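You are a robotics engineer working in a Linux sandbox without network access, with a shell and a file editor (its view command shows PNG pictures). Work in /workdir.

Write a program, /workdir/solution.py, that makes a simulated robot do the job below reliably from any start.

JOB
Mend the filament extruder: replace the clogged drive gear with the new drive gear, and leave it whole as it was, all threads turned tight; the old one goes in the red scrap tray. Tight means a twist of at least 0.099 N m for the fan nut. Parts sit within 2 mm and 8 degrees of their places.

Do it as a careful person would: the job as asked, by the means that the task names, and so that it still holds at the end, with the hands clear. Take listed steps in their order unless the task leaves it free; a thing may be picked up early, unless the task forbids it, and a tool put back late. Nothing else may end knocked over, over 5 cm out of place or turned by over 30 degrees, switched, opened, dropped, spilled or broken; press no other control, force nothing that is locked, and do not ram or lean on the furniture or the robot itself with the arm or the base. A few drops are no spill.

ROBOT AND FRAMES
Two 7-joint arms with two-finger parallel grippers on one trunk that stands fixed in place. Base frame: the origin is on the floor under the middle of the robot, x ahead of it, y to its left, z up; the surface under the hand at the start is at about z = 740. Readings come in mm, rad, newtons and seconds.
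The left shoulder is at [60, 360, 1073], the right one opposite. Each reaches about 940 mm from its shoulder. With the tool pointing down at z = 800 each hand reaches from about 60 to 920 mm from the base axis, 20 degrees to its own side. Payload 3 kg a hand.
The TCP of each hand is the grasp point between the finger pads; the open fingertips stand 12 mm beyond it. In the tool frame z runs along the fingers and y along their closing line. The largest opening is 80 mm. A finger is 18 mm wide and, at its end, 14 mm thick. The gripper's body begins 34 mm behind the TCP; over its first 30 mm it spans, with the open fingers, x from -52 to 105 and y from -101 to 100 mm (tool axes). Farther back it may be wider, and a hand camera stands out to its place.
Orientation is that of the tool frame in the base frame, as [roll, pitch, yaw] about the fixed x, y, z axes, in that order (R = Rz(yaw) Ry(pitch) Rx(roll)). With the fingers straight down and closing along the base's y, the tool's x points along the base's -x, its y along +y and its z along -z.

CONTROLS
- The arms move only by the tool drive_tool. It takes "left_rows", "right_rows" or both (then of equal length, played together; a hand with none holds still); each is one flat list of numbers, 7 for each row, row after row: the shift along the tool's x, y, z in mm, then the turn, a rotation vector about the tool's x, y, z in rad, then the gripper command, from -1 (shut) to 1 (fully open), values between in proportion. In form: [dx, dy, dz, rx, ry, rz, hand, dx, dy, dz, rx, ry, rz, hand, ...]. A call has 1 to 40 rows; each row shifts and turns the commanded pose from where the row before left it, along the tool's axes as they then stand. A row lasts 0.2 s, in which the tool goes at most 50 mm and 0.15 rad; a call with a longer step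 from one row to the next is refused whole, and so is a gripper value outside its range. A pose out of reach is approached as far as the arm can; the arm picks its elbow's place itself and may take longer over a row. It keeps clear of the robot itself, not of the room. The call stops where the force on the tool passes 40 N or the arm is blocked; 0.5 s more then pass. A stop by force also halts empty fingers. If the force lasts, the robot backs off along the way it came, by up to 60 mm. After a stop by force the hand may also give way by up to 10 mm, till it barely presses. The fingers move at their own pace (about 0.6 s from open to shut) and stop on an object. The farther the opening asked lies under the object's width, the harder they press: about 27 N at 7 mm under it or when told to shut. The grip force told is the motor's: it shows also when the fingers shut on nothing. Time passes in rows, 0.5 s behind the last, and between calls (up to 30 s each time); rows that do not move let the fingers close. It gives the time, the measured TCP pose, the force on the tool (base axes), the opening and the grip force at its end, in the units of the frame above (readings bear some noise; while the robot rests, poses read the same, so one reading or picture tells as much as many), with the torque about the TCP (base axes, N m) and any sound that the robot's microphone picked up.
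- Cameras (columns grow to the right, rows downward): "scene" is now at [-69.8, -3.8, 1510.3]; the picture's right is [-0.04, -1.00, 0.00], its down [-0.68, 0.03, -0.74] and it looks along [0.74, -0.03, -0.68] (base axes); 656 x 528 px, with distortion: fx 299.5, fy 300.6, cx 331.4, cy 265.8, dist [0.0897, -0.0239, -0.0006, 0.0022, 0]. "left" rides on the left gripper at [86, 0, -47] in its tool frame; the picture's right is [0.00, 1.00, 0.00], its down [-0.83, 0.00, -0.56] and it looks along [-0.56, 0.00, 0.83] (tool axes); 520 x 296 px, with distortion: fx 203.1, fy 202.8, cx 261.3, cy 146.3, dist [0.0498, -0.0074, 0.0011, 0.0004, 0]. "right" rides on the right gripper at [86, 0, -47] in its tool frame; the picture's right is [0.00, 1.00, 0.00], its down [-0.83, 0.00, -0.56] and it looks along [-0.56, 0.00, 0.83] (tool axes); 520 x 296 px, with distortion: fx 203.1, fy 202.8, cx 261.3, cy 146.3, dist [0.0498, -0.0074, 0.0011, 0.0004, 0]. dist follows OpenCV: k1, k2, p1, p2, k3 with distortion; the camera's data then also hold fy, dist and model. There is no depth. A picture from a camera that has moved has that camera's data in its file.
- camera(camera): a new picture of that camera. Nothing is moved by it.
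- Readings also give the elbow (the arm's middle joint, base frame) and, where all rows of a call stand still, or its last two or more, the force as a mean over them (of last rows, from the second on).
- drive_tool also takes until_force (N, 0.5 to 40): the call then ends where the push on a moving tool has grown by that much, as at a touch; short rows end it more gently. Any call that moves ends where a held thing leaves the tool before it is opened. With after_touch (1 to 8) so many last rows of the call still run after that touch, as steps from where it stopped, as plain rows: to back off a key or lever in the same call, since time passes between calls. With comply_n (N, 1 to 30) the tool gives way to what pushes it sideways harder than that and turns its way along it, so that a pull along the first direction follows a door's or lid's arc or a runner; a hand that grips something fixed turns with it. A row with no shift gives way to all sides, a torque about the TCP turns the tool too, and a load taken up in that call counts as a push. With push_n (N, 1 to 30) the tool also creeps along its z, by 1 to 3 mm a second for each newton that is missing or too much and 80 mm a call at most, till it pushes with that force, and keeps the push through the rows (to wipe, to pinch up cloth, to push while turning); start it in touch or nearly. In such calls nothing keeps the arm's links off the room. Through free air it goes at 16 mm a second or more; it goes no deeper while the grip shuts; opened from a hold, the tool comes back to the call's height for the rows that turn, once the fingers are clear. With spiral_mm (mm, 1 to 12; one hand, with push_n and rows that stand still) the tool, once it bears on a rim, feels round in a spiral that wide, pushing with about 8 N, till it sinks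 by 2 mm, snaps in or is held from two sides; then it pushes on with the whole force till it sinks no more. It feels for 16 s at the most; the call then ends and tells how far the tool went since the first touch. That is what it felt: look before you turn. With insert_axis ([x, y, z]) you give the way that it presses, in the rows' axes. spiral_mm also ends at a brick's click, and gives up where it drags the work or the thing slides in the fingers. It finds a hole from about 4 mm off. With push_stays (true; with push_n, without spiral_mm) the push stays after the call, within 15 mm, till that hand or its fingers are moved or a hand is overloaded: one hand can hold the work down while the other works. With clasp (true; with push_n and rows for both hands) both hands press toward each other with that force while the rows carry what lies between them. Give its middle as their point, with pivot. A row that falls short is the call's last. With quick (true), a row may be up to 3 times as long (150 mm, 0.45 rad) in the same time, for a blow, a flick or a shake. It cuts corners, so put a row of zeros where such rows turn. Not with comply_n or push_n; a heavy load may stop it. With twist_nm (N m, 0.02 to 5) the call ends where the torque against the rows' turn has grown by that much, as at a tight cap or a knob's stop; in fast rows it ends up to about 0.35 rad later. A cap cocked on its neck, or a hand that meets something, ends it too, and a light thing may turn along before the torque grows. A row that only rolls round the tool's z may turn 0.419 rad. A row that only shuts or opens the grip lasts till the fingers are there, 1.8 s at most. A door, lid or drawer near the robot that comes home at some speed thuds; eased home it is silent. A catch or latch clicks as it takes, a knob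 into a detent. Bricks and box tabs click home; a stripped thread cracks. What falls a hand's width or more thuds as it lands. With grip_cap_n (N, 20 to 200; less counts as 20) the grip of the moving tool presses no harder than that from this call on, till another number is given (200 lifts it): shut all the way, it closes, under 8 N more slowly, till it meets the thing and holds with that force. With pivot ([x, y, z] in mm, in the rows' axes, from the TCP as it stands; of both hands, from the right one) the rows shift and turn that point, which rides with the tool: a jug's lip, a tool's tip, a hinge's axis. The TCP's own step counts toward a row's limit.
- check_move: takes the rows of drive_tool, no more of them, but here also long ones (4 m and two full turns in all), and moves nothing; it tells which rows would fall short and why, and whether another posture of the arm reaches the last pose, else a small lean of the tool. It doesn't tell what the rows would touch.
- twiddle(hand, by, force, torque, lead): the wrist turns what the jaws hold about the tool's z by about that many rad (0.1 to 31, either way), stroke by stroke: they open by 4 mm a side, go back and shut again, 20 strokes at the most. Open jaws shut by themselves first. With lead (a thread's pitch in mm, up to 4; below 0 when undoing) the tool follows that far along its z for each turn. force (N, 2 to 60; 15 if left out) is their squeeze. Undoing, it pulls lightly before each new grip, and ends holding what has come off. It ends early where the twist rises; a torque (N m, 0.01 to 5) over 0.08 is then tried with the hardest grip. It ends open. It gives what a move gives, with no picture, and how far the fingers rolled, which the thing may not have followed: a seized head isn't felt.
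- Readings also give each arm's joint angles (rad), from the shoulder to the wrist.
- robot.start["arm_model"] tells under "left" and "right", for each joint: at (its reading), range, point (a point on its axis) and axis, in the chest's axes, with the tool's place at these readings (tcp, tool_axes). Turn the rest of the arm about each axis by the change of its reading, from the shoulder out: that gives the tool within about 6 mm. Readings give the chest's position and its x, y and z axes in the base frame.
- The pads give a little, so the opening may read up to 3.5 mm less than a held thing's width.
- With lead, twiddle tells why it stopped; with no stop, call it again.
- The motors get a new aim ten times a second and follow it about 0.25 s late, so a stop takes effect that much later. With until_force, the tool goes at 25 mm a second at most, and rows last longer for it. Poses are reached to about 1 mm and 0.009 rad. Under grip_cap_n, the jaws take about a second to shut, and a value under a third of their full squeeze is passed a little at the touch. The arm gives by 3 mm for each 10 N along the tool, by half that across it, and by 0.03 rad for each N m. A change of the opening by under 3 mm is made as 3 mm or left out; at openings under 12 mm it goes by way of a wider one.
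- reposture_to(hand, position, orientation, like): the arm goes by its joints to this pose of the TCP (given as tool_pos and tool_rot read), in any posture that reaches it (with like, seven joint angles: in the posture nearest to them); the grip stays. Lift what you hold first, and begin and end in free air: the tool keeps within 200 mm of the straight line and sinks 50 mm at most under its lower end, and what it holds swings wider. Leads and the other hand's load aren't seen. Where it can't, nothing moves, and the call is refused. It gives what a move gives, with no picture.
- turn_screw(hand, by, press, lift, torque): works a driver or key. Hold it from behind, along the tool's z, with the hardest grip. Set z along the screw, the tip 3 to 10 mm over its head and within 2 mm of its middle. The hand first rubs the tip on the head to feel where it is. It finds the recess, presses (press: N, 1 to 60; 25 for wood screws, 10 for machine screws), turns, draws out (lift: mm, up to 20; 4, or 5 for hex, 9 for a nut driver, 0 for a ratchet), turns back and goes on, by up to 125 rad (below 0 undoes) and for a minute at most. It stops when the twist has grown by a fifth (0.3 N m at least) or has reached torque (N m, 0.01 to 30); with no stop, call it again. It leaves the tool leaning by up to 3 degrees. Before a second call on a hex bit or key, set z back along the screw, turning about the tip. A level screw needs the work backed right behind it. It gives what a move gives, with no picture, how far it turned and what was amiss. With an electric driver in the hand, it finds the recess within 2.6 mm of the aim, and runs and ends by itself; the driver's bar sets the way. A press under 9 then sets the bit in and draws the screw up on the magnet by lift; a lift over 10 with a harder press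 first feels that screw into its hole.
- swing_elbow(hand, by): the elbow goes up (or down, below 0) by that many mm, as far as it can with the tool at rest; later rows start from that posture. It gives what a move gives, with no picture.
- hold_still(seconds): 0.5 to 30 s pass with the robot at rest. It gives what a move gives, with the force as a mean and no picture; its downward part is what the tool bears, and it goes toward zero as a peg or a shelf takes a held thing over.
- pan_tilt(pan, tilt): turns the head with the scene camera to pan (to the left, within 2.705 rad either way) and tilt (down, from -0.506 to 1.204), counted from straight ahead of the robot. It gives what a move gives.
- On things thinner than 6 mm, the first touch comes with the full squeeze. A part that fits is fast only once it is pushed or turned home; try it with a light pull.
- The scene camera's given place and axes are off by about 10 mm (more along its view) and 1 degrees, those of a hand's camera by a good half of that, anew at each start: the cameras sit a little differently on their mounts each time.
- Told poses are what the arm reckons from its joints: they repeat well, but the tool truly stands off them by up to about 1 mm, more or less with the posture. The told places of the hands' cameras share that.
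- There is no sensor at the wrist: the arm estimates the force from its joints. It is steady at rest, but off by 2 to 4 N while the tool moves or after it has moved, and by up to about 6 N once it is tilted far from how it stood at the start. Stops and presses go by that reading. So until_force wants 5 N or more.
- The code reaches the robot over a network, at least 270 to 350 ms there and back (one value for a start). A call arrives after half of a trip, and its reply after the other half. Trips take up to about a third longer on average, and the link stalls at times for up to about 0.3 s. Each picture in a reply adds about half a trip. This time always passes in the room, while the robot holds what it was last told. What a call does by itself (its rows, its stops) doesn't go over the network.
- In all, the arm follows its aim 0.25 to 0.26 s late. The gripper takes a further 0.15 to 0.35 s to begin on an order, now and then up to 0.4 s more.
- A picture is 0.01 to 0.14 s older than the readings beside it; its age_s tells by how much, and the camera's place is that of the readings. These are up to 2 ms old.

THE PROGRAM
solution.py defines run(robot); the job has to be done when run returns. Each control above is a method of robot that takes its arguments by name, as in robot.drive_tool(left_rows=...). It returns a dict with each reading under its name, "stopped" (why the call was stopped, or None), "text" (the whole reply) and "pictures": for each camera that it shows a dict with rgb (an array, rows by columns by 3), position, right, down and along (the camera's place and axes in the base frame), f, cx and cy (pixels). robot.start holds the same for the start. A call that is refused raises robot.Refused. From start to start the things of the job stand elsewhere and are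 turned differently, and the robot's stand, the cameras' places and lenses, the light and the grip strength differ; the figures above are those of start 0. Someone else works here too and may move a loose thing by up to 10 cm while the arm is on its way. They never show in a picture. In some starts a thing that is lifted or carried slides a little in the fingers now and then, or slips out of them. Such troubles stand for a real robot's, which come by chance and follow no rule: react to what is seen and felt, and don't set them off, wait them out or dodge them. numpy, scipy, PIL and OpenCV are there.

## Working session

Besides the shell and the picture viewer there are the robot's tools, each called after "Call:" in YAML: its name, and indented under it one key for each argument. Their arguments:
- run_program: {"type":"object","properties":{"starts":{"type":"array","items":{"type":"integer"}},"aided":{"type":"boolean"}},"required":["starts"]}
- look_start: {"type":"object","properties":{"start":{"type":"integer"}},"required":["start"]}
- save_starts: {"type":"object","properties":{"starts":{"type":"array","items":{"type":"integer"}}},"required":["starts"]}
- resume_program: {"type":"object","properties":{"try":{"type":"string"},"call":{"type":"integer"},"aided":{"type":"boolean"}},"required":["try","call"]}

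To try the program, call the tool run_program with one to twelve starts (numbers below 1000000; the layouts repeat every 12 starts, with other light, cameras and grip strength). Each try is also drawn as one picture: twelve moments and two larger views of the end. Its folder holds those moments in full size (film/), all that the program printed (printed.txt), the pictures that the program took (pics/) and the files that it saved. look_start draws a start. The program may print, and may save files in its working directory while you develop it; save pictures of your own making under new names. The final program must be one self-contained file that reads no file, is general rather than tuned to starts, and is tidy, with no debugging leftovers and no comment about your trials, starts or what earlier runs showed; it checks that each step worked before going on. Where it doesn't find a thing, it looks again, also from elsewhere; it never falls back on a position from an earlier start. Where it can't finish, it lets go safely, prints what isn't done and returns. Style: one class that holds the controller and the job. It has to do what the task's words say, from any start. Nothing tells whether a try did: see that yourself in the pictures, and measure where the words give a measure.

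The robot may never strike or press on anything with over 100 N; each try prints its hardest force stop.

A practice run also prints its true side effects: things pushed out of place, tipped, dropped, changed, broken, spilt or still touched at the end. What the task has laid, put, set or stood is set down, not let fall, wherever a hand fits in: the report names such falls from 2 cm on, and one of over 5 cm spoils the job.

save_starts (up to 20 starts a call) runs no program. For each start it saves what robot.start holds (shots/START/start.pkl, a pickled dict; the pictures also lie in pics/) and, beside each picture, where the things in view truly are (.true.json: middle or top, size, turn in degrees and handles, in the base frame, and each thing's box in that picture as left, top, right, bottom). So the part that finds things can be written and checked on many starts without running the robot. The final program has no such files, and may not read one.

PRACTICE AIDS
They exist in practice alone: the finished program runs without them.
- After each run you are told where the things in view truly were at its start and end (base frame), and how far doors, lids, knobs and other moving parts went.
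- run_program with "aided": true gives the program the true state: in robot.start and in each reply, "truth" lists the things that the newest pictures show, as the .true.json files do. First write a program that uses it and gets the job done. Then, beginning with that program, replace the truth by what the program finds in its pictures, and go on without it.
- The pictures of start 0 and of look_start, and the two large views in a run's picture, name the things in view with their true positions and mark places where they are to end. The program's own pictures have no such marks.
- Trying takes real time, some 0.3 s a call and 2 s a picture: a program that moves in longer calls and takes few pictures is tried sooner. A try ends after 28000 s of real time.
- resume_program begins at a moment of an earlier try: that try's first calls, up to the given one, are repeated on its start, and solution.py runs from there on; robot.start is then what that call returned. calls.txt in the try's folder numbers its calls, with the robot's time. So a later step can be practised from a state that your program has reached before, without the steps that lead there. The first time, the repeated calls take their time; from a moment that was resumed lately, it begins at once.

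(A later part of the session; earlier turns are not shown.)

```bash
cd /workdir/dev; cat p1.py
```

```text
"""Replaces the clogged drive gear of the filament extruder.

Edge models of the kit are fitted to the hand cameras' pictures. All places are kept in the
station's frame: origin on the board under the motor shaft, x away from the nozzle, z up (mm).
"""
from contextlib import suppress
from itertools import product
from types import SimpleNamespace as Record

import cv2
import numpy as np
from numpy.linalg import norm
from scipy.ndimage import maximum_filter1d
from scipy.optimize import least_squares
from scipy.spatial.transform import Rotation

UP = np.array([0.0, 0.0, 1.0])
LEVEL = np.eye(3)
DOWN = np.diag([-1.0, 1.0, -1.0])


# ---------------------------------------------------------------- poses

def turned(vector):
    return Rotation.from_rotvec(vector).as_matrix()


def turn_of(rot):
    return Rotation.from_matrix(rot).as_rotvec()


def yawed(angle):
    return turned(UP * angle)


def wrapped(angle):
    return (angle + np.pi) % (2 * np.pi) - np.pi


def placed(pos=(0, 0, 0), rot=LEVEL, solid=None):
    return Record(pos=np.array(pos, float), rot=rot, solid=solid)


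def moved(thing, pos, rot=None):
    return Record(**{**vars(thing), "pos": np.array(pos, float), "rot": thing.rot if rot is None else rot})


def raised(thing, height):
    return moved(thing, thing.pos + UP * height)


def carried(frame, thing):
    """The thing, given in the frame's coordinates, in those that the frame is given in."""
    return moved(thing, frame.pos + frame.rot @ thing.pos, frame.rot @ thing.rot)


def within(frame, thing):
    """The thing in the frame's coordinates."""
    return moved(thing, (thing.pos - frame.pos) @ frame.rot, frame.rot.T @ thing.rot)


def inverse(frame):
    return within(frame, placed())


def spread(thing, points):
    return points @ thing.rot.T + thing.pos


def posed(stance):
    """The tool's pose for a stance: place, yaw, and tilt about x and y."""
    return placed(stance[:3], turned((*stance[4:6], 0)) @ yawed(stance[3]) @ DOWN)


# ---------------------------------------------------------------- shapes

def line(a, b, step=2.0):
    """Points along a straight edge, each with the edge's direction."""
    a, b = np.array(a, float), np.array(b, float)
    count = max(2, int(norm(b - a) / step))
    along = (np.arange(count)[:, None] + 0.5) / count
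    return np.c_[a + along * (b - a), np.tile((b - a) / norm(b - a), (count, 1))]


def ring(x, y, z, radius):
    count = max(12, int(radius) * 4)
    a = (np.arange(count) + 0.5) * 2 * np.pi / count
    return np.c_[x + radius * np.cos(a), y + radius * np.sin(a), np.full(count, z), -np.sin(a), np.cos(a), 0 * a]


def box_edges(box, step=2.0):
    low, high = box[0::2], box[1::2]
    edges = []
    for k in range(3):
        i, j = (k + 1) % 3, (k + 2) % 3
        if high[k] - low[k] > 2.5:
            for u in {low[i], high[i]}:
                for v in {low[j], high[j]}:
                    a, b = np.zeros(3), np.zeros(3)
                    a[[i, j, k]] = u, v, low[k] + 0.7
                    b[[i, j, k]] = u, v, high[k] - 0.7
                    edges.append(line(a, b, step))
    return np.vstack(edges)


def shape(boxes=(), rods=(), marks=(), dull_boxes=(), dull_rods=()):
    """A solid of boxes (x0, x1, y0, y1, z0, z1) and upright rods (x, y, radius, z0, z1).

    Marks are further edges. Dull pieces take up room, but have no edges to go by.
    """
    def rims(boxes, rods, step):
        return [np.zeros((0, 6)), *(box_edges(box, step) for box in boxes),
                *(ring(x, y, z, radius) for x, y, radius, *ends in rods for z in ends)]

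    all_boxes, all_rods = [*boxes, *dull_boxes], [*rods, *dull_rods]
    return Record(edges=np.vstack([*rims(boxes, rods, 2.0), *marks]), sides=list(rods),
                  boxes=np.array(all_boxes, float).reshape(-1, 6), rods=all_rods,
                  cloud=np.vstack(rims(all_boxes, all_rods, 5.0))[:, :3])


def outline(solid, eye):
    edges = [solid.edges]
    for x, y, radius, z0, z1 in solid.sides:
        distance = np.hypot(eye[0] - x, eye[1] - y)
        if distance > 1.5 * radius:
            for side in (-1, 1):
                a = np.arctan2(eye[1] - y, eye[0] - x) + side * np.arccos(radius / distance)
                u, v = x + radius * np.cos(a), y + radius * np.sin(a)
                edges.append(line((u, v, z0 + 0.7), (u, v, z1 - 0.7), 1.5))
    return np.vstack(edges)


def crossing(box, points, rays, grow):
    """Where the rays from the points enter and leave the box."""
    rays = np.where(abs(rays) < 1e-9, 1e-9, rays)
    a, b = (box[0::2] - grow - points) / rays, (box[1::2] + grow - points) / rays
    return np.minimum(a, b).max(1), np.maximum(a, b).min(1)


def hides(solid, points, eye, grow=-0.15):
    """Which of the points the solid hides from the eye (all in the solid's frame)."""
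    rays = eye - points
    hidden = np.zeros(len(points), bool)
    for box in solid.boxes:
        enter, leave = crossing(box, points, rays, grow)
        hidden |= np.maximum(enter, 0) < np.minimum(leave, 1)
    flat = (rays[:, :2] ** 2).sum(1) + 1e-9
    for x, y, radius, z0, z1 in solid.rods:
        off = points[:, :2] - (x, y)
        half = (off * rays[:, :2]).sum(1)
        root = np.sqrt(np.maximum(half ** 2 - flat * ((off ** 2).sum(1) - (radius + grow) ** 2), 0))
        enter, leave = crossing(np.array([z0, z1]), points[:, 2:], rays[:, 2:], grow)
        hidden |= np.maximum(enter, (-half - root) / flat).clip(0) < np.minimum(leave, (root - half) / flat).clip(max=1)
    return hidden


def covered(things, points, eye, grow):
    hidden = np.zeros(len(points), bool)
    for thing in things:
        hidden |= hides(thing.solid, (points - thing.pos) @ thing.rot, (eye - thing.pos) @ thing.rot, grow)
    return hidden


def over(box, points, grow=0.0):
    return ((points[..., :2] > np.subtract(box[0:4:2], grow)) & (points[..., :2] < np.add(box[1:4:2], grow))).all(-1)


def finger_boxes(inner, outer):
    """The room that the fingers take up at openings from inner to outer."""
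    return [(-width, width, *sorted((side * (inner / 2 + near), side * (outer / 2 + far))), back, front)
            for side in (-1, 1) for width, near, far, back, front in ((9.5, -0.5, 15, -9, 12.3), (13, 4, 27, -45, -6))]


def corners_of(box):
    return np.array([(x, y, z) for x in box[:2] for y in box[2:4] for z in box[4:]], float)


def floor_under(points):
    return 0.0 if over(MAT_BOX, points, 3).any() else TABLE[5]


def lift_needed(boxes, pose, cloud, margin):
    """How far boxes that ride on the pose have to rise to be clear of the floor and of the cloud."""
    points, lifts = (cloud - pose.pos) @ pose.rot, []
    for box in np.array(boxes, float):
        enter, leave = crossing(box, points, -pose.rot[2], margin)
        corners = spread(pose, corners_of(box))
        lifts.append(leave[enter < leave].max(initial=floor_under(corners) + margin / 3 - corners[:, 2].min()))
    return max(lifts)


# ---------------------------------------------------------------- pictures

def make_view(picture):
    """A picture with its camera, posed as the robot tells it. Blinds are what the hand itself puts in the way."""
    image = cv2.GaussianBlur(picture["rgb"].astype(np.float32), (0, 0), 0.6)
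    axes = np.array([picture["right"], picture["down"], picture["along"]]).T
    return Record(image=image, slope=(cv2.Sobel(image, -1, 1, 0) / 8, cv2.Sobel(image, -1, 0, 1) / 8),
                  lens=np.array([[picture["f"], 0, picture["cx"]], [0, picture["fy"], picture["cy"]], [0, 0, 1]]),
                  dist=np.array(picture["dist"], float), blinds=[],
                  pos=np.array(picture["position"], float), rot=turned(turn_of(axes)))


def corrected(view, error):
    """The view shifted and turned along its own axes by the error of its camera's mount."""
    return moved(view, view.pos + view.rot @ error[:3], view.rot @ turned(error[3:]))


def project(view, points):
    local = (points - view.pos) @ view.rot
    depth = np.maximum(local[..., 2], 1.0)
    x, y = local[..., 0] / depth, local[..., 1] / depth
    k1, k2, p1, p2, k3 = view.dist
    r = np.minimum(x * x + y * y, 3.5)
    gain = 1 + r * (k1 + r * (k2 + r * k3))
    flat = np.stack([x * gain + 2 * p1 * x * y + p2 * (r + 2 * x * x),
                     y * gain + 2 * p2 * x * y + p1 * (r + 2 * y * y)], -1)
    return flat * np.diag(view.lens)[:2] + view.lens[:2, 2]


def on_level(view, pixels, z):
    flat = cv2.undistortPoints(np.array(pixels, float).reshape(-1, 1, 2), view.lens, view.dist).reshape(-1, 2)
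    rays = np.c_[flat, np.ones(len(flat))] @ view.rot.T
    return view.pos + rays * (z - view.pos[2]) / np.minimum(rays[:, 2:], -1e-3)


def sample(image, pixels, mode=cv2.INTER_LINEAR):
    pixels = pixels.astype(np.float32)
    return cv2.remap(image, pixels[..., 0], pixels[..., 1], mode, borderMode=cv2.BORDER_REPLICATE)


def in_picture(view, pixels):
    height, width = view.image.shape[:2]
    return (pixels > 2).all(-1) & (pixels < (width - 3, height - 3)).all(-1)


def seen_edges(view, thing, others):
    """The thing's edge points that show in the view, with their pixels and the normals there."""
    eye = within(thing, view).pos
    edges = outline(thing.solid, eye)
    edges = edges[~hides(thing.solid, edges[:, :3], eye)]
    points = spread(thing, edges[:, :3])
    pixels = project(view, points)
    shows = in_picture(view, pixels) & ~covered([*others, *view.blinds], points, view.pos, 0.5)
    points, pixels = points[shows], pixels[shows]
    along = project(view, points + 0.1 * edges[shows, 3:] @ thing.rot.T) - pixels
    return Record(view=view, points=points, pixels=pixels, shown=shows.mean(),
                  normals=along[:, ::-1] * (1, -1) / (norm(along, axis=1)[:, None] + 1e-9))


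def sightings(views, thing, others):
    """The thing's edges in each of the views that shows enough of them."""
    return [seen for seen in (seen_edges(view, thing, others) for view in views) if len(seen.points) > 12]


def edge_score(view, pixels, normals):
    """How well rows of pixels lie on edges of the picture that run the expected way."""
    gx, gy = (sample(slope, pixels) for slope in view.slope)
    nx, ny = normals[:, :1].astype(np.float32), normals[:, 1:].astype(np.float32)
    across, along = norm(gx * nx + gy * ny, axis=-1), norm(gx * ny - gy * nx, axis=-1)
    return ((across - 0.6 * along) / (across + along + 10)).mean(-1)


def nearest_edges(view, pixels, normals, reach):
    """How far along each normal the picture has an edge, and how much that is worth."""
    steps = np.arange(-reach - 1, reach + 1.01, 0.5)
    track = pixels[:, None] + steps[:, None] * normals[:, None]
    aside = (normals[:, ::-1] * (0.8, -0.8))[:, None]
    colours = sum(sample(view.image, track + k * aside, cv2.INTER_CUBIC) for k in (-1, 0, 1)) / 3
    slope = norm(colours[:, 2:] - colours[:, :-2], axis=2)
    before, peak, after, steps = slope[:, :-2], slope[:, 1:-1], slope[:, 2:], steps[2:-2]
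    merit = (peak >= before) * (peak >= after) * np.minimum(peak, 60) * np.exp(-(steps / reach) ** 2)
    best = np.arange(len(pixels)), merit.argmax(1)
    bend = np.minimum(before[best] - 2 * peak[best] + after[best], -1e-6)
    weight = np.clip((peak[best] - 3) / 15, 0, 1) * (merit[best] > 0)
    return np.where(weight > 0, steps[best[1]] + 0.25 * (before[best] - after[best]) / bend, 0), weight


def search(views, thing, others, span, step=0.7, turns=(0.0,)):
    """The thing shifted on its level and turned about the upright, as it fits the pictures best."""
    steps = np.arange(-round(span / step), round(span / step) + 1) * step
    shifts = np.array([(x, y, 0) for x in steps for y in steps])
    fits = []
    for turn in turns:
        fit, scores = moved(thing, thing.pos, yawed(turn) @ thing.rot), -1e-6 * norm(shifts, axis=1)
        for seen in sightings(views, fit, others):
            some = slice(None, None, 1 + len(seen.points) // 200)
            scores += edge_score(seen.view, project(seen.view, seen.points[some] + shifts[:, None]), seen.normals[some])
        fit.pos, fit.score = fit.pos + shifts[scores.argmax()], scores.max() / len(views)
        fits.append(fit)
    return max(fits, key=lambda fit: fit.score)


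def edge_pulls(seen, pivot, reach):
    """For each edge point: how a shift and a turn move it across the edge, how far off it is, and its weight."""
    pull = 100 * np.stack([((project(seen.view, seen.points + 0.01 * e) - seen.pixels) * seen.normals).sum(1) for e in LEVEL], 1)
    return pull, np.cross(seen.points - pivot, pull), *nearest_edges(seen.view, seen.pixels, seen.normals, reach)


def refine(views, thing, others, slack, axes=LEVEL, reaches=(2.0, 1.5, 1.2)):
    """Pulls the thing's edges onto the pictures'; slack is how far it may shift and turn along the axes."""
    change, prior, fit = np.zeros(6), 1 / np.square(slack), moved(thing, thing.pos)
    sights = sightings(views, fit, others)
    for reach in reaches:
        if sights:
            shift, turn, miss, weight = map(np.concatenate, zip(*(edge_pulls(seen, fit.pos, reach) for seen in sights)))
            slopes, step = np.c_[shift @ axes, turn @ axes], np.zeros(6)
            for _ in range(6):
                trusted = slopes.T * weight / (1 + ((miss - slopes @ step) / (reach / 3)) ** 2)
                step = np.linalg.solve(trusted @ slopes + np.diag(prior), trusted @ miss - prior * change)
            change += step
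            fit = moved(thing, thing.pos + axes @ change[:3], turned(axes @ change[3:]) @ thing.rot)
            sights = sightings(views, fit, others)
    fit.sights, fit.count = sights, sum(len(seen.points) for seen in sights)
    fit.score = sum(edge_score(seen.view, seen.pixels[None], seen.normals)[0] * len(seen.points) / fit.count for seen in sights)
    return fit


def tinted(colours, tint):
    r, g, b = np.moveaxis(colours, -1, 0)
    return {"orange": lambda: (r > 1.4 * g) & (g > 1.4 * b) & (g > 0.3 * r) & (r > 50),
            "brass": lambda: (r > 1.5 * b) & (g > 1.4 * b) & (g > 0.55 * r),
            "brown": lambda: (r > 1.15 * g) & (r > 1.3 * b),
            "red": lambda: (r > 2 * g) & (r > 1.8 * b) & (g < 1.5 * b + 5),
            "blue": lambda: (b > 1.45 * r) & (b > 1.25 * g),
            "teal": lambda: (g > 1.2 * r) & (b > 1.15 * r) & (b < 1.2 * g),
            "grey": lambda: np.ptp(colours, axis=-1) < 0.22 * colours.max(-1) + 5}[tint]()


def share(view, pixels, tint, scales=(0.2, 0.4, 0.55, 0.7, 0.85)):
    """How much of the area that the pixels outline has the tint."""
    middle = pixels.mean(0)
    return tinted(sample(view.image, middle + np.multiply.outer(scales, pixels - middle)), tint).mean()


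def tint_of(fit, tint):
    return sum(share(seen.view, seen.pixels, tint) * len(seen.points) / fit.count for seen in fit.sights)


def overlap(fit, tint, others):
    """How well the thing's silhouette and the tinted area round it agree, from 0 to 1."""
    both = either = 1
    for seen in fit.sights:
        view, low, high = seen.view, seen.pixels.min(0) - 6, seen.pixels.max(0) + 6
        pixels = np.mgrid[low[0]:high[0], low[1]:high[1]].reshape(2, -1).T[::1 + int(np.prod(high - low) // 20000)]
        ground = on_level(view, pixels, -20)
        free = ~covered([*others, *view.blinds], ground, view.pos, 1)
        inside, marked = covered([fit], ground, view.pos, 0), tinted(sample(view.image, pixels[None])[0], tint)
        both, either = both + (free & inside & marked).sum(), either + (free & (inside | marked)).sum()
    return both / either


def roughness(fit, z0, z1):
    """How speckled the side of a round thing looks between these heights."""
    radius, total = fit.solid.rods[0][2], 0
    for seen in fit.sights:
        eye = within(fit, seen.view).pos
        angles = np.arctan2(eye[1], eye[0]) + np.linspace(-1, 1, 25)
        skin = np.array([[(radius * np.cos(a), radius * np.sin(a), z) for a in angles] for z in np.arange(z0, z1 + 0.1)])
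        light = sample(np.log(seen.view.image[..., 0] + 20), project(seen.view, spread(fit, skin)), cv2.INTER_CUBIC)
        total += abs(np.diff(light, 2, axis=0)).mean()
    return total


def hub_contrast(fit):
    """Over the views that show a face of the fan: whether its hub is light where the top is, and dark where the bottom is."""
    total = 0
    for seen in fit.sights:
        eye = within(fit, seen.view).pos - UP * 5
        hub, rim = (np.median(sample(seen.view.image, project(seen.view, spread(fit, ring(0, 0, 10 * (eye[2] > 0), radius)[None, :, :3]))))
                    for radius in (4, 19))
        total += eye[2] / norm(eye) * (np.log((hub + 5) / (rim + 5)) - 0.55)
    return total


def patches(mask, least):
    """The pixels of each connected patch of the mask."""
    joined = cv2.morphologyEx(mask.astype(np.uint8), cv2.MORPH_CLOSE, np.ones((3, 3), np.uint8))
    count, labels, stats, _ = cv2.connectedComponentsWithStats(joined)
    return [np.argwhere(labels == k)[:, ::-1].astype(float) for k in range(1, count) if stats[k, 4] >= least]


# ---------------------------------------------------------------- the kit

BOARD_HEIGHT = 748.0
STUDS = ((-15.5, 15.5), (15.5, -15.5))
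STUD_TOP, SHAFT_TOP, NUT_PERCH, MAT = 106.0, 60.0, 103.3, 0.55
MAT_BOX = (-108.4, 187.8, -257.8, 257.8, MAT, MAT)
TABLE = (-330, 186, -380, 350, -8, -8)
LABEL = (-105, -92.5, 149.6, 250.2, MAT, MAT)
CORNERS = [(a, b) for a in (1, -1) for b in (1, -1)]
RAILS = [(90.3, 140.3, y - 4, y + 4, MAT, 7.4) for y in (74, 96, 144, 166, 214, 236)]
CRADLE = [(*sorted((a * x0, a * x1)), *sorted((b * y0, b * y1)), MAT, 21.8) for a, b in CORNERS
          for x0, x1, y0, y1 in ((7.7, 27.4, 21.8, 27.4), (21.8, 27.4, 7.7, 21.8))]
STATION = shape(
    boxes=[*CRADLE, *RAILS, (-26.7, -21.3, -17.7, 4.6, 40, 55.8), (-19.4, 10.1, -19.7, -10.9, 40, 48.7),
           (-45.9, -34.1, -12.7, 0.7, MAT, 38), (-69.6, -58.1, -13.4, 5.5, 39.4, 53.2), (-19.1, -12.8, -42.2, -20, 41.1, 48.6)],
    rods=[(-30, -130, 8.8, MAT, 3.0), *((x, y, *rod) for x, y in STUDS for rod in ((4.3, 40, 63), (1.7, 63, 103.5)))],
    marks=[box_edges(MAT_BOX, 6), box_edges(LABEL, 4), box_edges((-21, 21, -21, 21, 39.4, 39.4))],
    dull_boxes=[(-20.6, 20.6, -20.6, 20.6, 0, 39.3), (-54, -26.8, -15, 1.5, 39, 56), (-59, -54, -10, -4, 44, 50),
                (-77, -69.7, -10, -4, 43, 50)],
    dull_rods=[(-30, -130, 2.5, 3, 14), (0, 0, 2.5, 40, SHAFT_TOP), *((x, y, 1.5, 103.5, STUD_TOP) for x, y in STUDS)])
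BACKDROP = line((205, -300, 170), (205, 300, 170), 10)[:, :3]
GRILLE = np.vstack([ring(0, 0, z, radius) for radius in (17.2, 13.7, 11.7, 9.2, 7.2, 4.7) for z in (0, 5)])
GUARD = shape([(-20, 20, -20, 20, 0, 5)],
              marks=[GRILLE[(abs(GRILLE[:, :2]) > 1.4).all(1)], *(ring(15.5 * a, 15.5 * b, z, 2.15) for a, b in CORNERS for z in (0, 5))])
FAN = shape([(-20, 20, -20, 20, 0, 10)],
            marks=[*(ring(0, 0, z, radius) for z, radius in ((10, 7.3), (10, 7.3), (10, 18), (0, 18))),
                   *(ring(15.5 * a, 15.5 * b, z, 2.3) for a, b in CORNERS for z in (0, 10)),
                   *(line((2 * a, 1.1 * b, 0), (17 * a, 1.1 * b, 0)) for a, b in CORNERS),
                   *(line((1.1 * a, 2 * b, 0), (1.1 * a, 17 * b, 0)) for a, b in CORNERS)])
SINK = shape([(-19.9, -11, -20, 10.5, 0, 11), (11, 19.9, -10.5, 20, 0, 11)], rods=[(x, y, 4.6, 3, 11) for x, y in STUDS],
             marks=[*(ring(x, y, z, 2.3) for x, y in STUDS * 2 for z in (0, 11)), box_edges((-20, 20, -20, 20, 0, 0))],
             dull_boxes=[(-11, 11, -20, 20, 0, 11), (-20, 20, -20, 20, 0, 3)])
SPACER = shape(rods=[(0, 0, 6, 0, 10)], marks=[ring(0, 0, z, 2.3) for z in (0, 10)])
NUT = shape(rods=[(0, 0, 7.9, 4, 12.4), (0, 0, 5, 0, 4)], marks=[ring(0, 0, 13, 2.1), ring(0, 0, 0, 2.2)] * 2)
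GEAR = shape(rods=[(0, 0, 5.9, 0, 20.8)], marks=[ring(0, 0, z, 2.7) for z in (0, 21)] * 2)
TRAY = shape(marks=[box_edges((-45, 45, -35, 35, 0, 22), 4), box_edges((-41, 41, -31, 31, 4, 22), 4)],
             dull_boxes=[(-45, 45, -35, 35, 0, 4), (-45, -41, -35, 35, 0, 22), (41, 45, -35, 35, 0, 22),
                         (-45, 45, -35, -31, 0, 22), (-45, 45, 31, 35, 0, 22)])
WHOLE = Record(**{**vars(STATION), "edges": np.vstack([STATION.edges, GUARD.edges + (0, 0, 94, 0, 0, 0)]),
                  "boxes": np.vstack([STATION.boxes, [(-20, 20, -20, 20, 63, 74), (-20, 20, -20, 20, 84, 99)]]),
                  "rods": [*STATION.rods, *((x, y, *rod) for x, y in STUDS for rod in ((6, 74, 84), (8, 99, 113)))]})


def spot_station(view):
    """The whole extruder's rough pose in a view, by the guard's orange and the heater block's blue."""
    found = []
    for guard in patches(tinted(view.image, "orange"), 40):
        top = on_level(view, guard, BOARD_HEIGHT + 99).mean(0)
        for block in patches(tinted(view.image, "blue"), 10):
            away = (top - on_level(view, block, BOARD_HEIGHT + 50).mean(0))[:2]
            if abs(norm(away) - 64) < 25 and share(view, block, "teal", scales=(3, 4, 5)) > 0.2:
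                found.append((len(guard) * len(block), top - UP * 99, np.arctan2(away[1], away[0]) - 0.06))
    if not found:
        return None
    _, pos, yaw = max(found, key=lambda pair: pair[0])
    return placed(pos, yawed(yaw), WHOLE)


def register(view, guess, others, span):
    """The station's pose as the view has it, from a guess that may be off by the span."""
    fits = []
    for nearer in np.arange(-2, 3) * span if span > 3 else [0]:
        trial = moved(guess, guess.pos - nearer * view.rot[:, 2])
        trial = search([view], trial, others, span, 1.3, np.linspace(-0.02, 0.02, 9) * span)
        fits.append(refine([view], trial, others, (5, 5, 5, 0.02, 0.02, 0.04), reaches=(5, 4, 3, 2, 1.5, 1.2)))
    return max(fits, key=lambda fit: fit.score)


def solve_mount(shots, station, slack):
    """The mount's error and the station's pose that agree best with shots (told view, station in the camera's frame)."""
    corners = corners_of((-60, 60, -60, 60, 0, 110))

    def shifted(values):
        return moved(station, station.pos + values[6:9], turned(values[9:]) @ station.rot)

    def misses(values):
        true = spread(shifted(values), corners)
        gaps = [spread(carried(corrected(view, values[:6]), seen), corners) - true for view, seen in shots]
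        return np.r_[np.ravel(gaps), values / scale]

    scale = np.r_[5, 5, 12, 0.015, 0.015, 0.015, slack]
    values = least_squares(misses, np.zeros(12), x_scale=scale, loss="soft_l1").x
    return values[:6], shifted(values)


def strays(view, known, tint):
    """The pixels of each thing that lies on or near the mat and is none of the known ones."""
    marked = norm(np.concatenate(view.slope, -1), axis=-1) > 8
    rows, columns = np.nonzero(marked if tint == "grey" else marked | tinted(view.image, tint))
    points = on_level(view, np.c_[columns, rows], 0)
    odd = over(TABLE, points) & (over(MAT_BOX, points, -4) | ~over(MAT_BOX, points, 11)) & ~over(LABEL, points, 4)
    odd[odd] = ~covered([*known, *view.blinds], points[odd], view.pos, 3.5)
    mask = np.zeros(view.image.shape[:2], bool)
    mask[rows[odd], columns[odd]] = True
    return patches(mask, 20)
```

```bash
cd /workdir/dev; cat probe.py inj.py ed.py; cat ld.py crop.py rec.py st.py x1.py; ls ../runs/ | tail -30
```

```text
# ======== development probe (not part of the final program) ========
import pickle as _pk, traceback as _tb, time as _tm, os as _os
np.set_printoptions(precision=2, suppress=True, linewidth=200)
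_LOG = open('log.txt', 'w')
_print = print
def _log(*a):
    _LOG.write(' '.join(str(x) for x in a) + '\n'); _LOG.flush()
def print(*a):
    _print(*a); _log('PRINT', *a)

class _Proxy:
    def __init__(s, robot):
        s._r = robot; s.start = globals().get('_START') or robot.start; s.Refused = robot.Refused; s.n = 0; s.truth = robot.start.get('truth') or []; s.t = 0
        s.f = open('replies.pkl', 'wb'); _pk.dump(('start', {}, {**robot.start, **s.start}), s.f)
    def __getattr__(s, name):
        def call(**kw):
            s.n += 1
            try: r = getattr(s._r, name)(**kw)
            except s.Refused as e:
                _log(s.n, 'REFUSED', name, e); raise
            _pk.dump((name, kw, r), s.f); s.f.flush()
            if name == 'camera': s.truth = r.get('truth') or []
            elif 'time' in r:
                h = kw.get('hand') or ('left' if 'left_rows' in kw else 'right'); s.t = r['time']
                fr = [f.name for f in _tb.extract_stack()[:-1] if f.name not in ('call', 'play', 'follow', 'run', 'attempt', '<module>', 'w')][-3:]
                extra = [l for l in r['text'].split('\n') if not l.startswith(('time', 'left_', 'right_', 'chest', 'head', 'left joints', 'right joints', 'stops so'))]
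                _log(' ', s.n, 't%.0f' % r['time'], '.'.join(fr), h[0], r[h + '_tool_pos'], 'F', r[h + '_contact_force'], 'g', r[h + '_finger_gap'], r[h + '_grip_force'], 'q7', r[h + '_joint angles'][6], ('>> ' + ' | '.join(extra)) if extra else '')
            return r
        return call

_NAMES = {'fan nut': 'nut', 'fan guard': 'guard', 'fan': 'cooling', 'spacer': 'spacer', 'heat sink': 'sink', 'clogged gear': 'clog', 'new gear': 'new', 'scrap tray': 'scrap tray'}
_last = {}
_refine = refine
def refine(views, thing, *a, **k):
    f = _refine(views, thing, *a, **k); _last.setdefault('fits', []).append(f); return f

def _state(m):
    strip = lambda t: t and Record(pos=t.pos, rot=t.rot)
    return dict(frame=strip(m.frame), station=strip(m.station), grip=m.grip if m.held and m.grip is not m.held.grip else None, arm=m.arms.index(m.arm), worker=m.arms.index(m.worker), held=[i for i, p in enumerate(m.parts) if p is m.held],
                arms=[dict(opening=a.opening, error=a.error, calibrated=a.calibrated) for a in m.arms],
                parts=[{**{k: v for k, v in vars(p).items() if k in ('seated', 'last', 'tight')}, 'at': strip(p.at)} for p in m.parts])
def _restore(m, s):
    m.frame = placed(s['frame'].pos, s['frame'].rot); m.arm = m.arms[s['arm']]; m.worker = m.arms[s['worker']]; m.held = m.parts[s['held'][0]] if s['held'] else None
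    for a, d in zip(m.arms, s['arms']): vars(a).update(d); a.calibrated = d.get('calibrated', bool(d.get('station')))
    st = s.get('station') or s['arms'][s['arm']]['station'] or s['frame']; m.station = placed(st.pos, st.rot)
    m.aim = m.station; m.gap = m.held and m.held.width - 1; m.grip = s.get('grip') or (m.held and m.held.grip)
    for p, d in zip(m.parts, s['parts']): vars(p).update(d); p.at = d['at'] and placed(d['at'].pos, d['at'].rot, p.solid)

class _Dev(Mender):
    def true(s, part, pos):
        T = [t for t in s.robot.truth if _NAMES[part.name] in t['name'] and 'centre' in t]
        if not T: return ''
        t = min(T, key=lambda t: norm(np.subtract(t['centre'], pos)))
        return 'TRUE d %s yaw %s tilt %s z %s' % ((np.subtract(t['centre'], pos)).round(1), t.get('yaw'), t.get('tilt'), t.get('foot_top_z'))
    def intool(s, part, before):
        T = [t for t in s.robot.truth if _NAMES[part.name] in t['name'] and 'centre' in t]; tool = told_tool(s.readings, s.arm)
        if not T: return ''
        t = min(T, key=lambda t: norm(t['centre'] - tool.pos))
        return 'TRUE shift %s tilt %s' % ((within(tool, placed(t['centre'])).pos - spread(before, UP * part.height / 2)).round(1), t.get('tilt'))
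    def centre(s, part, f): return carried(s.frame, placed(spread(f, UP * part.height / 2))).pos
    def show(s, tag, part, f, view):
        _log('    %s %s' % (tag, part.name), 'pos', f.pos, 'axis', f.rot[:, 2], 'yaw %.2f' % np.arctan2(f.rot[1, 0], f.rot[0, 0]), 'score %.2f' % f.score, 'n', f.count, 'tint %.2f' % tint_of(f, part.tint), s.true(part, s.centre(part, f)))
    def snap(s):
        _pk.dump((s.robot.n + 1, _state(s)), s.sf); s.sf.flush()
        return super().snap()
    def look(s):
        _last['fits'] = []; v = super().look(); f = _last['fits'][0]; s.view = v
        _log('   ', s.robot.n, 'look', f.pos, turn_of(f.rot) * 1e3, 'score %.2f' % f.score, 'n', f.count); return v
    def sight(s, part, guess, view, *a, **k):
        _last['fits'] = []; r = super().sight(part, guess, view, *a, **k); s.show('sight' if r else 'NOSIGHT', part, _last['fits'][-1], view); return r
    def on_studs(s, part, view):
        _last['fits'] = []; r = super().on_studs(part, view); s.show('seat' if r is not None else 'NOSEAT', part, max(_last['fits'], key=lambda f: f.score), view); return r
    def is_gone(s, part, view):
        r = super().is_gone(part, view)
        if r: s.show('GONE', part, _last['fits'][-1], view)
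        return r
    def examine(s, part, spot, span):
        t = _tm.process_time(); r = super().examine(part, spot, span); F = [f for f in _last['fits'] if f.solid is part.solid]
        _log('    EXAMINE', part.name, spot, 'call', s.robot.n, 'cpu %.0f' % (_tm.process_time() - t))
        if r: s.show('recog', part, r, None)
        F = [f for f in F if not r or f.rot[:, 2] @ r.rot[:, 2] < 0.9 or norm(f.pos - r.pos) > 4]
        for f in sorted(F, key=lambda f: -f.score)[:2]: s.show('  other', part, f, None)
        return r
    def check_hold(s):
        part = s.held; before = part.at; r = super().check_hold(); f = _last['fits'][-1]
        w = within(s.tool(), f); _log('    hold' if r else '    SLID', part.name, 'd', w.pos - before.pos, 'score %.2f' % f.score, 'n', f.count, s.intool(part, before))
        return r
    def pick(s, part, pose, grip):
        if grip is not part.grip:
            R = release_from(part, grip); c, rot, drop = R.cost, R.rot, R.drop; t = carried(pose, grip)
            _log('ODD', part.name, s.arm.name, 'axis', pose.rot[:, 2], 'stance', s.stance(s.arm, t), 'lean %.2f' % np.arcsin(t.rot[2, 0]), 'bite', within(grip, placed(UP * part.height / 2)).pos, 'cost %.2f drop %.1f' % (c, drop), 'release axis z %.2f' % rot[2, 2])
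        return super().pick(part, pose, grip)
    def let_go(s):
        if s.grip is not s.held.grip: _log('ODDREL', s.held.name, 'stance', s.present_stance(), 'joints', s.reading('joint angles'))
        return super().let_go()
    def calibrate(s):
        _last['fits'] = []; super().calibrate(); _log('CAL', s.arm.name, s.arm.error[:3], s.arm.error[3:] * 1e3, s.frame.pos, turn_of(s.frame.rot) * 1e3, np.array([f.score for f in _last['fits']]))
    def attempt(s, step, part):
        _log('STEP', step.__name__, part.name, 'call', s.robot.n, 't', s.robot.t, 'cpu %.0f' % _tm.process_time())
        _pk.dump(_state(s), open('state_%d.pkl' % s.robot.n, 'wb'))
        return super().attempt(step, part)

def run(robot):
    m = _Dev(_Proxy(robot)); m.sf = open('states.pkl', 'wb'); m.readings = robot.start
    try: (_experiment(m) if '_experiment' in globals() else m.run())
    except Exception: _log(_tb.format_exc()); raise
    _log('END', m.robot.n, m.robot.t)

_P = 0.2
class _Dev(_Dev):
    def follow(s, stances, speed, **o):
        if not hasattr(s, 'rng'):
            s.rng = np.random.default_rng(int(abs(np.dot(s.robot.start['left_tool_pos'], (10, 1000, 100000))) + s.robot.start['pictures']['left']['rgb'].sum())); s.drops = 0
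        if s.held and len(stances) > 4 and s.grip is s.held.grip and s.drops < 4 and s.rng.random() < _P:
            s.drops += 1; k = s.rng.integers(2, len(stances)); tumble = s.rng.random() < 0.65
            super().follow(stances[:k], speed)
            if tumble:
                t = s.tool(); t = placed(t.pos, t.rot @ turned((0, s.rng.uniform(0.5, 1.0), 0))); t = s.above(t, s.rng.uniform(5, 30))
                if s.overreach(s.arm, t) < 0 and t.pos[2] < 130: super().follow([s.stance(s.arm, raised(s.tool(), t.pos[2] - s.tool().pos[2]), s.reading('joint angles')[6]), s.stance(s.arm, t, s.reading('joint angles')[6])], speed)
            _log('INJECT', s.held.name, 'at', s.tool().pos, 'lean %.2f' % np.arcsin(s.tool().rot[2, 0]))
            w = (s.grip.width + 6) / 40 - 1
            s.readings = s.robot.drive_tool(**{s.arm.name + '_rows': [0., 0, 0, 0, 0, 0, w] * 4 + [0., 0, 0, 0, 0, 0, -1] * 5})
            return s.play([np.zeros(6)])
        return super().follow(stances, speed, **o)
    def put_on(s, part):
        if part.solid is SINK and not hasattr(s, 'faked') and not s.held and s.rng.random() < 0.35:
            s.faked = 1
            for _ in range(2):
                mid = spread(part.at, UP * part.height / 2); rot = part.at.rot @ turned((np.pi, 0, 0)) if abs(part.at.rot[2, 2]) > 0.9 else yawed(np.pi) @ part.at.rot
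                part.at = resting(part, mid * (1, 1, 0), rot); _log('FAKE', part.name, rot[:, 2]); s.take_loose(part, s.worker); s.set_down(s.free_spot(s.arm))
        return super().put_on(part)
class Ed:
    def __init__(s,f): s.f=f; s.t=open(f).read()
    def rep(s,a,b,n=1):
        assert s.t.count(a)==n,(s.t.count(a),a); s.t=s.t.replace(a,b)
    def cut(s,a,b,new):
        assert s.t.count(a)==1,(s.t.count(a),a); i=s.t.index(a); j=s.t.index(b,i+1) if b else len(s.t); s.t=s.t[:i]+new+s.t[j:]
    def save(s): open(s.f,'w').write(s.t)
"""Offline access to a run: views with the program's state at that time."""
import sys,pickle,os; sys.path.insert(0,'/workdir/dev')
from dv import draw,sheet
G={}; exec(compile(open('/workdir/dev/p1.py').read()+open('/workdir/dev/p2.py').read(),'prog','exec'),G); globals().update({k:v for k,v in G.items() if not k.startswith('__')})
_s=open('/workdir/dev/probe.py').read(); exec(_s[_s.index('def _restore'):_s.index('class _Dev')],G)
def records(f):
    with open(f,'rb') as h:
        while True:
            try: yield pickle.load(h)
            except (EOFError,pickle.UnpicklingError): return
def moments(d,want=None):
    """yields (call number, mender restored just before that picture)"""
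    S=dict(records(d+'/states.pkl')); last=None
    for n,(name,kw,r) in enumerate(records(d+'/replies.pkl')):
        if name=='start': start=r
        if name!='camera': last=r
        elif n in S and (want is None or n in want):
            m=Mender(Record(Refused=KeyError,start=start,camera=lambda camera,r=r:r)); G['_restore'](m,S[n]); m.readings=last; m.truth=r.get('truth'); m.rgb=r['pictures'][m.arm.name]['rgb']
            yield n,m
def overlay(m,sc=1.5,c=None,size=(500,500),text='',plain=False):
    v=m.look() if m.arm.calibrated else within(m.frame,corrected(m.snap(),m.arm.error)); v.rgb=m.rgb
    return draw(v,[] if plain else m.scenery()+m.blinds(),sc,c,size,text=text)
if __name__=='__main__':
    d=sys.argv[1]; want=[int(x) for x in sys.argv[2].split(',')]; sc=float(sys.argv[3]) if len(sys.argv)>3 else 1.5
    if os.path.exists('/tmp/a.png'): os.remove('/tmp/a.png')
    sheet([overlay(m,sc,text=str(n),plain=len(sys.argv)>4) for n,m in moments(d,want)],max(1,min(len(want),int(3.2/sc))))
from ld import *
def crops(d,items,sc=7,size=(330,300),cols=4):
    """items: (call, point in station frame)"""
    M=dict(moments(d,[n for n,_ in items])); ims=[]
    for n,c in items:
        m=M[n]; v=m.look(); v.rgb=m.rgb; ims.append(draw(v,[],sc if len(c)==3 else c[3],c[:3],size,text=str(n)))
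    return ims
if __name__=='__main__':
    if os.path.exists('/tmp/a.png'): os.remove('/tmp/a.png')
    sheet(crops(sys.argv[1],eval(sys.argv[2])),4)
from ld import *
import re,time
np.set_printoptions(precision=2,suppress=True,linewidth=200)
NAMES={'fan nut':'nut','fan guard':'guard','fan':'cooling','spacer':'spacer','heat sink':'sink','clogged gear':'clog','new gear':'new','scrap tray':'scrap tray'}
def cases(d):
    for l in open(d+'/log.txt'):
        k=re.match(r'\s+EXAMINE (.*) \[(.*)\] call (\d+)',l)
        if k: yield k[1],np.array(k[2].split(),float),int(k[3])
def test(d,only=None,calls=None):
    C=[c for c in cases(d) if (not only or c[0] in only) and (not calls or c[2] in calls)]; cams=sorted(dict(records(d+'/states.pkl')))
    pairs={n:cams[cams.index(n)-1] for _,_,n in C}; M=dict(moments(d,[*pairs,*pairs.values()]))
    for name,spot,n in C:
        m=M[n]; part=next(p for p in m.parts if p.name==name and not p.at); views=[M[pairs[n]].look(),m.look()]
        fits=[]; G['refine']=lambda *a,**k: (fits.append(refine(*a,**k)),fits[-1])[1]; t=time.time()
        r=recognise(part,views,m.scenery(),spot,8+part.width/4 if spot[2]<30 else 22); G['refine']=refine
        T=[x for x in m.truth or [] if NAMES[name] in x['name'] and 'centre' in x]; c=carried(m.frame,placed(spot)).pos
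        T=T and min(T,key=lambda x:norm(x['centre']-c))
        s='%s %d %s TRUE tilt %s off %.0f | '%(d[-11:],n,name,T and T.get('tilt'),norm((T['centre']-c)[:2]) if T else -1)
        if r:
            s+='tilt %.0f axis %s w %.2f sc %.2f tint %.2f d %s'%(np.degrees(np.arccos(r.rot[2,2].clip(-1,1))),r.rot[:2,2],r.worth,r.score,tint_of(r,part.tint),T and (T['centre']-carried(m.frame,placed(spread(r,UP*part.height/2))).pos).round(0))
            if part.solid is GEAR: s+=' rough %.3f %.3f'%(roughness(r,2,9),roughness(r,12,19))
            if part.solid is FAN: s+=' hub %.2f'%hub_contrast(r)
            fits=[f for f in fits if (abs if part.solid is GEAR or part.reversible else float)(f.rot[:,2]@r.rot[:,2])<0.9]
        for f in sorted(fits,key=lambda f:-f.worth)[:2]: s+=' | %.0f: w%.2f s%.2f t%.2f'%(np.degrees(np.arccos(f.rot[2,2].clip(-1,1))),f.worth,f.score,tint_of(f,part.tint))
        print(s,flush=True)
if __name__=='__main__':
    for d in sys.argv[1].split(','): test('../runs/'+d,sys.argv[2].split(',') if len(sys.argv)>2 else None)
import sys,pickle,os
d=os.path.dirname(sys.argv[1]); s=pickle.load(open(d+'/replies.pkl','rb'))[2]
s={k:v for k,v in s.items() if 'tool' in k or k=='pictures'}
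for p in s['pictures'].values(): p['rgb']=p['rgb'][:8,:8].copy()
print("\n_STATE = _pk.loads(%r)\n_START = _pk.loads(%r)" % (open(sys.argv[1],'rb').read(),pickle.dumps(s)))

def _fake(m, part):
    mid = spread(part.at, UP * part.height / 2); floor = mid * (1, 1, 0)
    rot = part.at.rot @ turned((np.pi, 0, 0)) if abs(part.at.rot[2, 2]) > 0.9 else yawed(np.pi) @ part.at.rot
    part.at = resting(part, floor, rot); _log('FAKE', part.name, rot[:, 2])
    m.take_loose(part, m.worker); m.set_down(m.free_spot(m.arm))
def _right(m, part):
    m.fetch(part, m.worker); m.set_down(m.free_spot(m.worker))
def _toss(m, part):
    cloud = m.cloud(part)
    grip = next(g for g in odd_grips(part, part.at.rot) if np.arcsin(carried(part.at, g).rot[2, 0]) > 0.8 and m.can_work(m.arm, carried(part.at, g), part, cloud, 1.5))
    m.pick(part, part.at, grip)
    m.travel(placed((40, 130, 75), yawed(-1.3) @ DOWN @ turned((0, -1.15, 0)))); m.let_go(); m.go(m.above(m.tool(), 30)); m.forget(part, np.array((40., 130, 0))); m.find(part)
def _experiment(m):
    _restore(m, _STATE)
    guard, sink, spacer = m.stack[2], m.stack[6], m.stack[4]
    for job in ((_toss, guard), (_fake, sink), (_fake, sink), (_right, sink)):
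        _log('JOB', job[0].__name__, job[1].name)
        if not job[1].at: m.attempt(m.find, job[1])
        def step(part): job[0](m, part)
        if job[1].at: m.attempt(step, job[1])
014_start13
014_start14
014_start19
015_start20
015_start21
015_start22
015_start23
015_start24
015_start25
015_start26
015_start27
015_start28
015_start29
015_start30
015_start7
016_start20
017_start20
018_start20
019_start31
019_start32
019_start33
019_start34
019_start35
019_start36
019_start37
019_start38
019_start39
019_start40
019_start41
019_start42
```

```bash
cd /workdir/dev; sed -n 243,284p p2.py; cd ../runs; for s in 31 35 37; do echo == $s; grep -E "^(STEP|PRINT|INJECT|FAKE|ODD )|Error" 019_start$s/log.txt | cut -c1-130; done
```

```text
    def go(self, pose, speed=60, **options):
        return self.follow([self.stance(self.arm, pose, self.reading("joint angles")[6])], speed, **options)

    def travel(self, goal, opening=None):
        """Goes to the goal, over whatever is in the way and no higher than that needs."""
        opening = self.arm.opening if opening is None else opening
        start, end, cloud = self.present_stance(), self.stance(self.arm, goal), self.cloud()
        path = np.linspace(start, end, 2 + int(max(norm((end - start)[:2]) / 20, norm((end - start)[3:]) / 0.135)))
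        if self.held:
            path[1:-1, 2] = min(start[2], end[2])
        need = maximum_filter1d([stance[2] + self.lift_to_clear(posed(stance), cloud, opening) for stance in path], 3)
        path[:, 2] = np.minimum(np.maximum.accumulate(need), np.maximum.accumulate(need[::-1])[::-1])
        if opening != self.arm.opening and self.lift_to_clear(posed(start), cloud, opening) > 3:
            self.follow(path[:1], 100)
        self.arm.opening, self.aim = opening, goal
        self.follow([*path, end], 110 if self.held else 200)
        if norm(self.tool().pos - goal.pos) > 6 or norm(turn_of(goal.rot.T @ self.tool().rot)) > 0.1:
            raise RuntimeError("the hand did not get there")

    def set_fingers(self, opening):
        self.arm.opening = opening
        self.play([np.zeros(6)])

    def roll(self, angle):
        """Turns the tool about the upright by the angle, or as far as the wrist lets it."""
        wrist = self.reading("joint angles")[6]
        end = np.clip(wrist + self.arm.side * angle, WRIST_MIDDLE - WRIST_PLAY, WRIST_MIDDLE + WRIST_PLAY)
        count = 1 + int(abs(end - wrist) / 0.41)
        self.play([(0, 0, 0, 0, 0, self.arm.side * (wrist - end) / count)] * count)
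        return self.arm.side * (end - wrist)

    def go_home(self):
        self.travel(within(self.frame, posed((420, 400 * self.arm.side, 1020, 0, 0, 0))))

    def use(self, arm):
        if arm is not self.arm:
            self.go_home()
            self.arm = arm
            if not arm.calibrated:
                self.calibrate()

== 31
STEP find scrap tray call 11 t 25.1 cpu 3
STEP find new gear call 17 t 40.9 cpu 5
STEP take_off fan nut call 23 t 54.4 cpu 9
STEP take_off fan nut call 81 t 175.7 cpu 10
STEP take_off fan guard call 139 t 293.5 cpu 10
INJECT fan guard at [ 17.94 127.71  67.86] lean 0.52
PRINT fan guard: it slipped out of the fingers
STEP find fan guard call 152 t 319.3 cpu 11
STEP take_off fan call 158 t 331.8 cpu 26
STEP take_off spacer call 172 t 371.1 cpu 27
STEP take_off spacer call 186 t 394.8 cpu 28
STEP take_off heat sink call 200 t 418.6 cpu 28
STEP scrap clogged gear call 214 t 442.6 cpu 29
INJECT clogged gear at [ -60.43 -198.4    80.77] lean 0.52
PRINT clogged gear: it slipped out of the fingers
STEP find clogged gear call 246 t 509.1 cpu 32
STEP scrap clogged gear call 252 t 519.9 cpu 36
ODD clogged gear right axis [ 0.43 -0.9   0.  ] stance [ -61.41 -196.5    18.77    2.02    0.38    0.18] lean -0.42 bite [ 7. -0. 
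STEP put_on new gear call 286 t 591.5 cpu 42
PRINT new gear: it is not seen to sit right down in its place
STEP find new gear call 319 t 651.4 cpu 44
STEP put_on heat sink call 321 t 653.6 cpu 44
FAKE heat sink [ 0. -0. -1.]
ODD heat sink left axis [ 0. -0. -1.] stance [-96.83 119.17  15.77  -3.13   0.01  -0.85] lean 0.85 bite [ 3.26  0.   19.26] cost 2
FAKE heat sink [ 0.85  0.01 -0.52]
ODD heat sink left axis [ 0.85  0.01 -0.52] stance [-122.36   10.36   26.16    0.      0.02    0.2 ] lean 0.20 bite [0. 0. 6.] cos
PRINT heat sink: the heat sink is not where it was
STEP find heat sink call 343 t 728.8 cpu 80
STEP put_on heat sink call 349 t 739.4 cpu 114
ODD heat sink left axis [-0.94  0.   -0.33] stance [-124.92  107.45   19.     -0.     -0.     -0.42] lean -0.42 bite [-0.  0.  6.]
PRINT heat sink: the heat sink is not where it was
STEP find heat sink call 352 t 774.5 cpu 115
STEP put_on heat sink call 358 t 785.9 cpu 146
ODD heat sink left axis [ 0.78 -0.    0.63] stance [-111.4  -116.46   21.45   -3.2    -0.05    0.2 ] lean -0.20 bite [-4.  0. 11.]
PRINT heat sink: the heat sink is not where it was
STEP find heat sink call 361 t 825.0 cpu 147
STEP put_on heat sink call 367 t 840.2 cpu 181
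ODD heat sink left axis [ 0.78 -0.    0.63] stance [-112.08 -106.52   20.35   -3.19   -0.05    0.  ] lean -0.00 bite [-4.  0.  9.]
PRINT heat sink: the heat sink is not where it was
STEP find heat sink call 370 t 879.1 cpu 182
STEP put_on heat sink call 376 t 894.5 cpu 216
ODD heat sink left axis [-0.7  -0.71  0.  ] stance [-83.71 113.62  23.8    0.79   0.3   -0.29] lean -0.42 bite [-4.  0.  6.] cost 
ODD heat sink left axis [-0.81  0.1  -0.59] stance [-125.77   22.52   16.02   -3.25    0.01   -0.2 ] lean 0.20 bite [0. 0. 6.] cos
PRINT heat sink: the heat sink is not where it was
STEP find heat sink call 397 t 1001.7 cpu 254
STEP put_on heat sink call 403 t 1016.5 cpu 289
ODD heat sink left axis [-0.59  0.04 -0.81] stance [-120.74  167.32   18.85   -3.14    0.06   -0.45] lean 0.45 bite [ 4.22  0.   1
PRINT heat sink: the heat sink is not where it was
STEP find heat sink call 406 t 1056.0 cpu 290
STEP put_on heat sink call 412 t 1069.7 cpu 325
ODD heat sink left axis [-0.85 -0.07 -0.53] stance [-138.88    3.3    25.12   -3.06    0.07   -0.85] lean 0.85 bite [ 2.32  0.   1
PRINT heat sink: the heat sink is not where it was
STEP find heat sink call 415 t 1109.6 cpu 325
STEP put_on heat sink call 421 t 1124.5 cpu 360
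ODD heat sink left axis [0.78 0.   0.63] stance [-115.9   -30.84   25.17   -3.12    0.02    0.  ] lean -0.00 bite [ 0.35  0.   14.
PRINT heat sink: the heat sink is not where it was
STEP find heat sink call 424 t 1163.5 cpu 361
PRINT Giving up: the heat sink keeps failing. Not done: put on heat sink, put on spacer, put on spacer, put on fan, put on fan gua
== 35
STEP find scrap tray call 11 t 25.9 cpu 3
STEP find new gear call 17 t 41.2 cpu 5
STEP take_off fan nut call 23 t 55.0 cpu 9
AttributeError: 'NoneType' object has no attribute 'pos'
== 37
STEP find scrap tray call 11 t 26.0 cpu 3
STEP find new gear call 17 t 41.5 cpu 6
STEP take_off fan nut call 23 t 55.6 cpu 9
INJECT fan nut at [-18.85  25.72 128.4 ] lean 0.00
PRINT fan nut: it slipped out of the fingers
STEP find fan nut call 79 t 173.6 cpu 10
STEP find new gear call 93 t 204.8 cpu 23
STEP take_off fan nut call 99 t 221.2 cpu 26
INJECT fan nut at [ -3.07  28.09 127.95] lean 0.00
PRINT fan nut: it slipped out of the fingers
STEP find fan nut call 155 t 342.2 cpu 27
STEP take_off fan guard call 163 t 355.4 cpu 35
STEP take_off fan call 177 t 385.6 cpu 35
INJECT fan at [ -8.84 218.23  54.26] lean 0.88
PRINT fan: it slipped out of the fingers
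STEP find fan call 190 t 412.9 cpu 36
STEP take_off spacer call 196 t 424.9 cpu 60
STEP take_off spacer call 210 t 472.2 cpu 60
STEP take_off heat sink call 224 t 495.8 cpu 61
STEP scrap clogged gear call 238 t 519.5 cpu 62
AttributeError: 'NoneType' object has no attribute 'pos'
```

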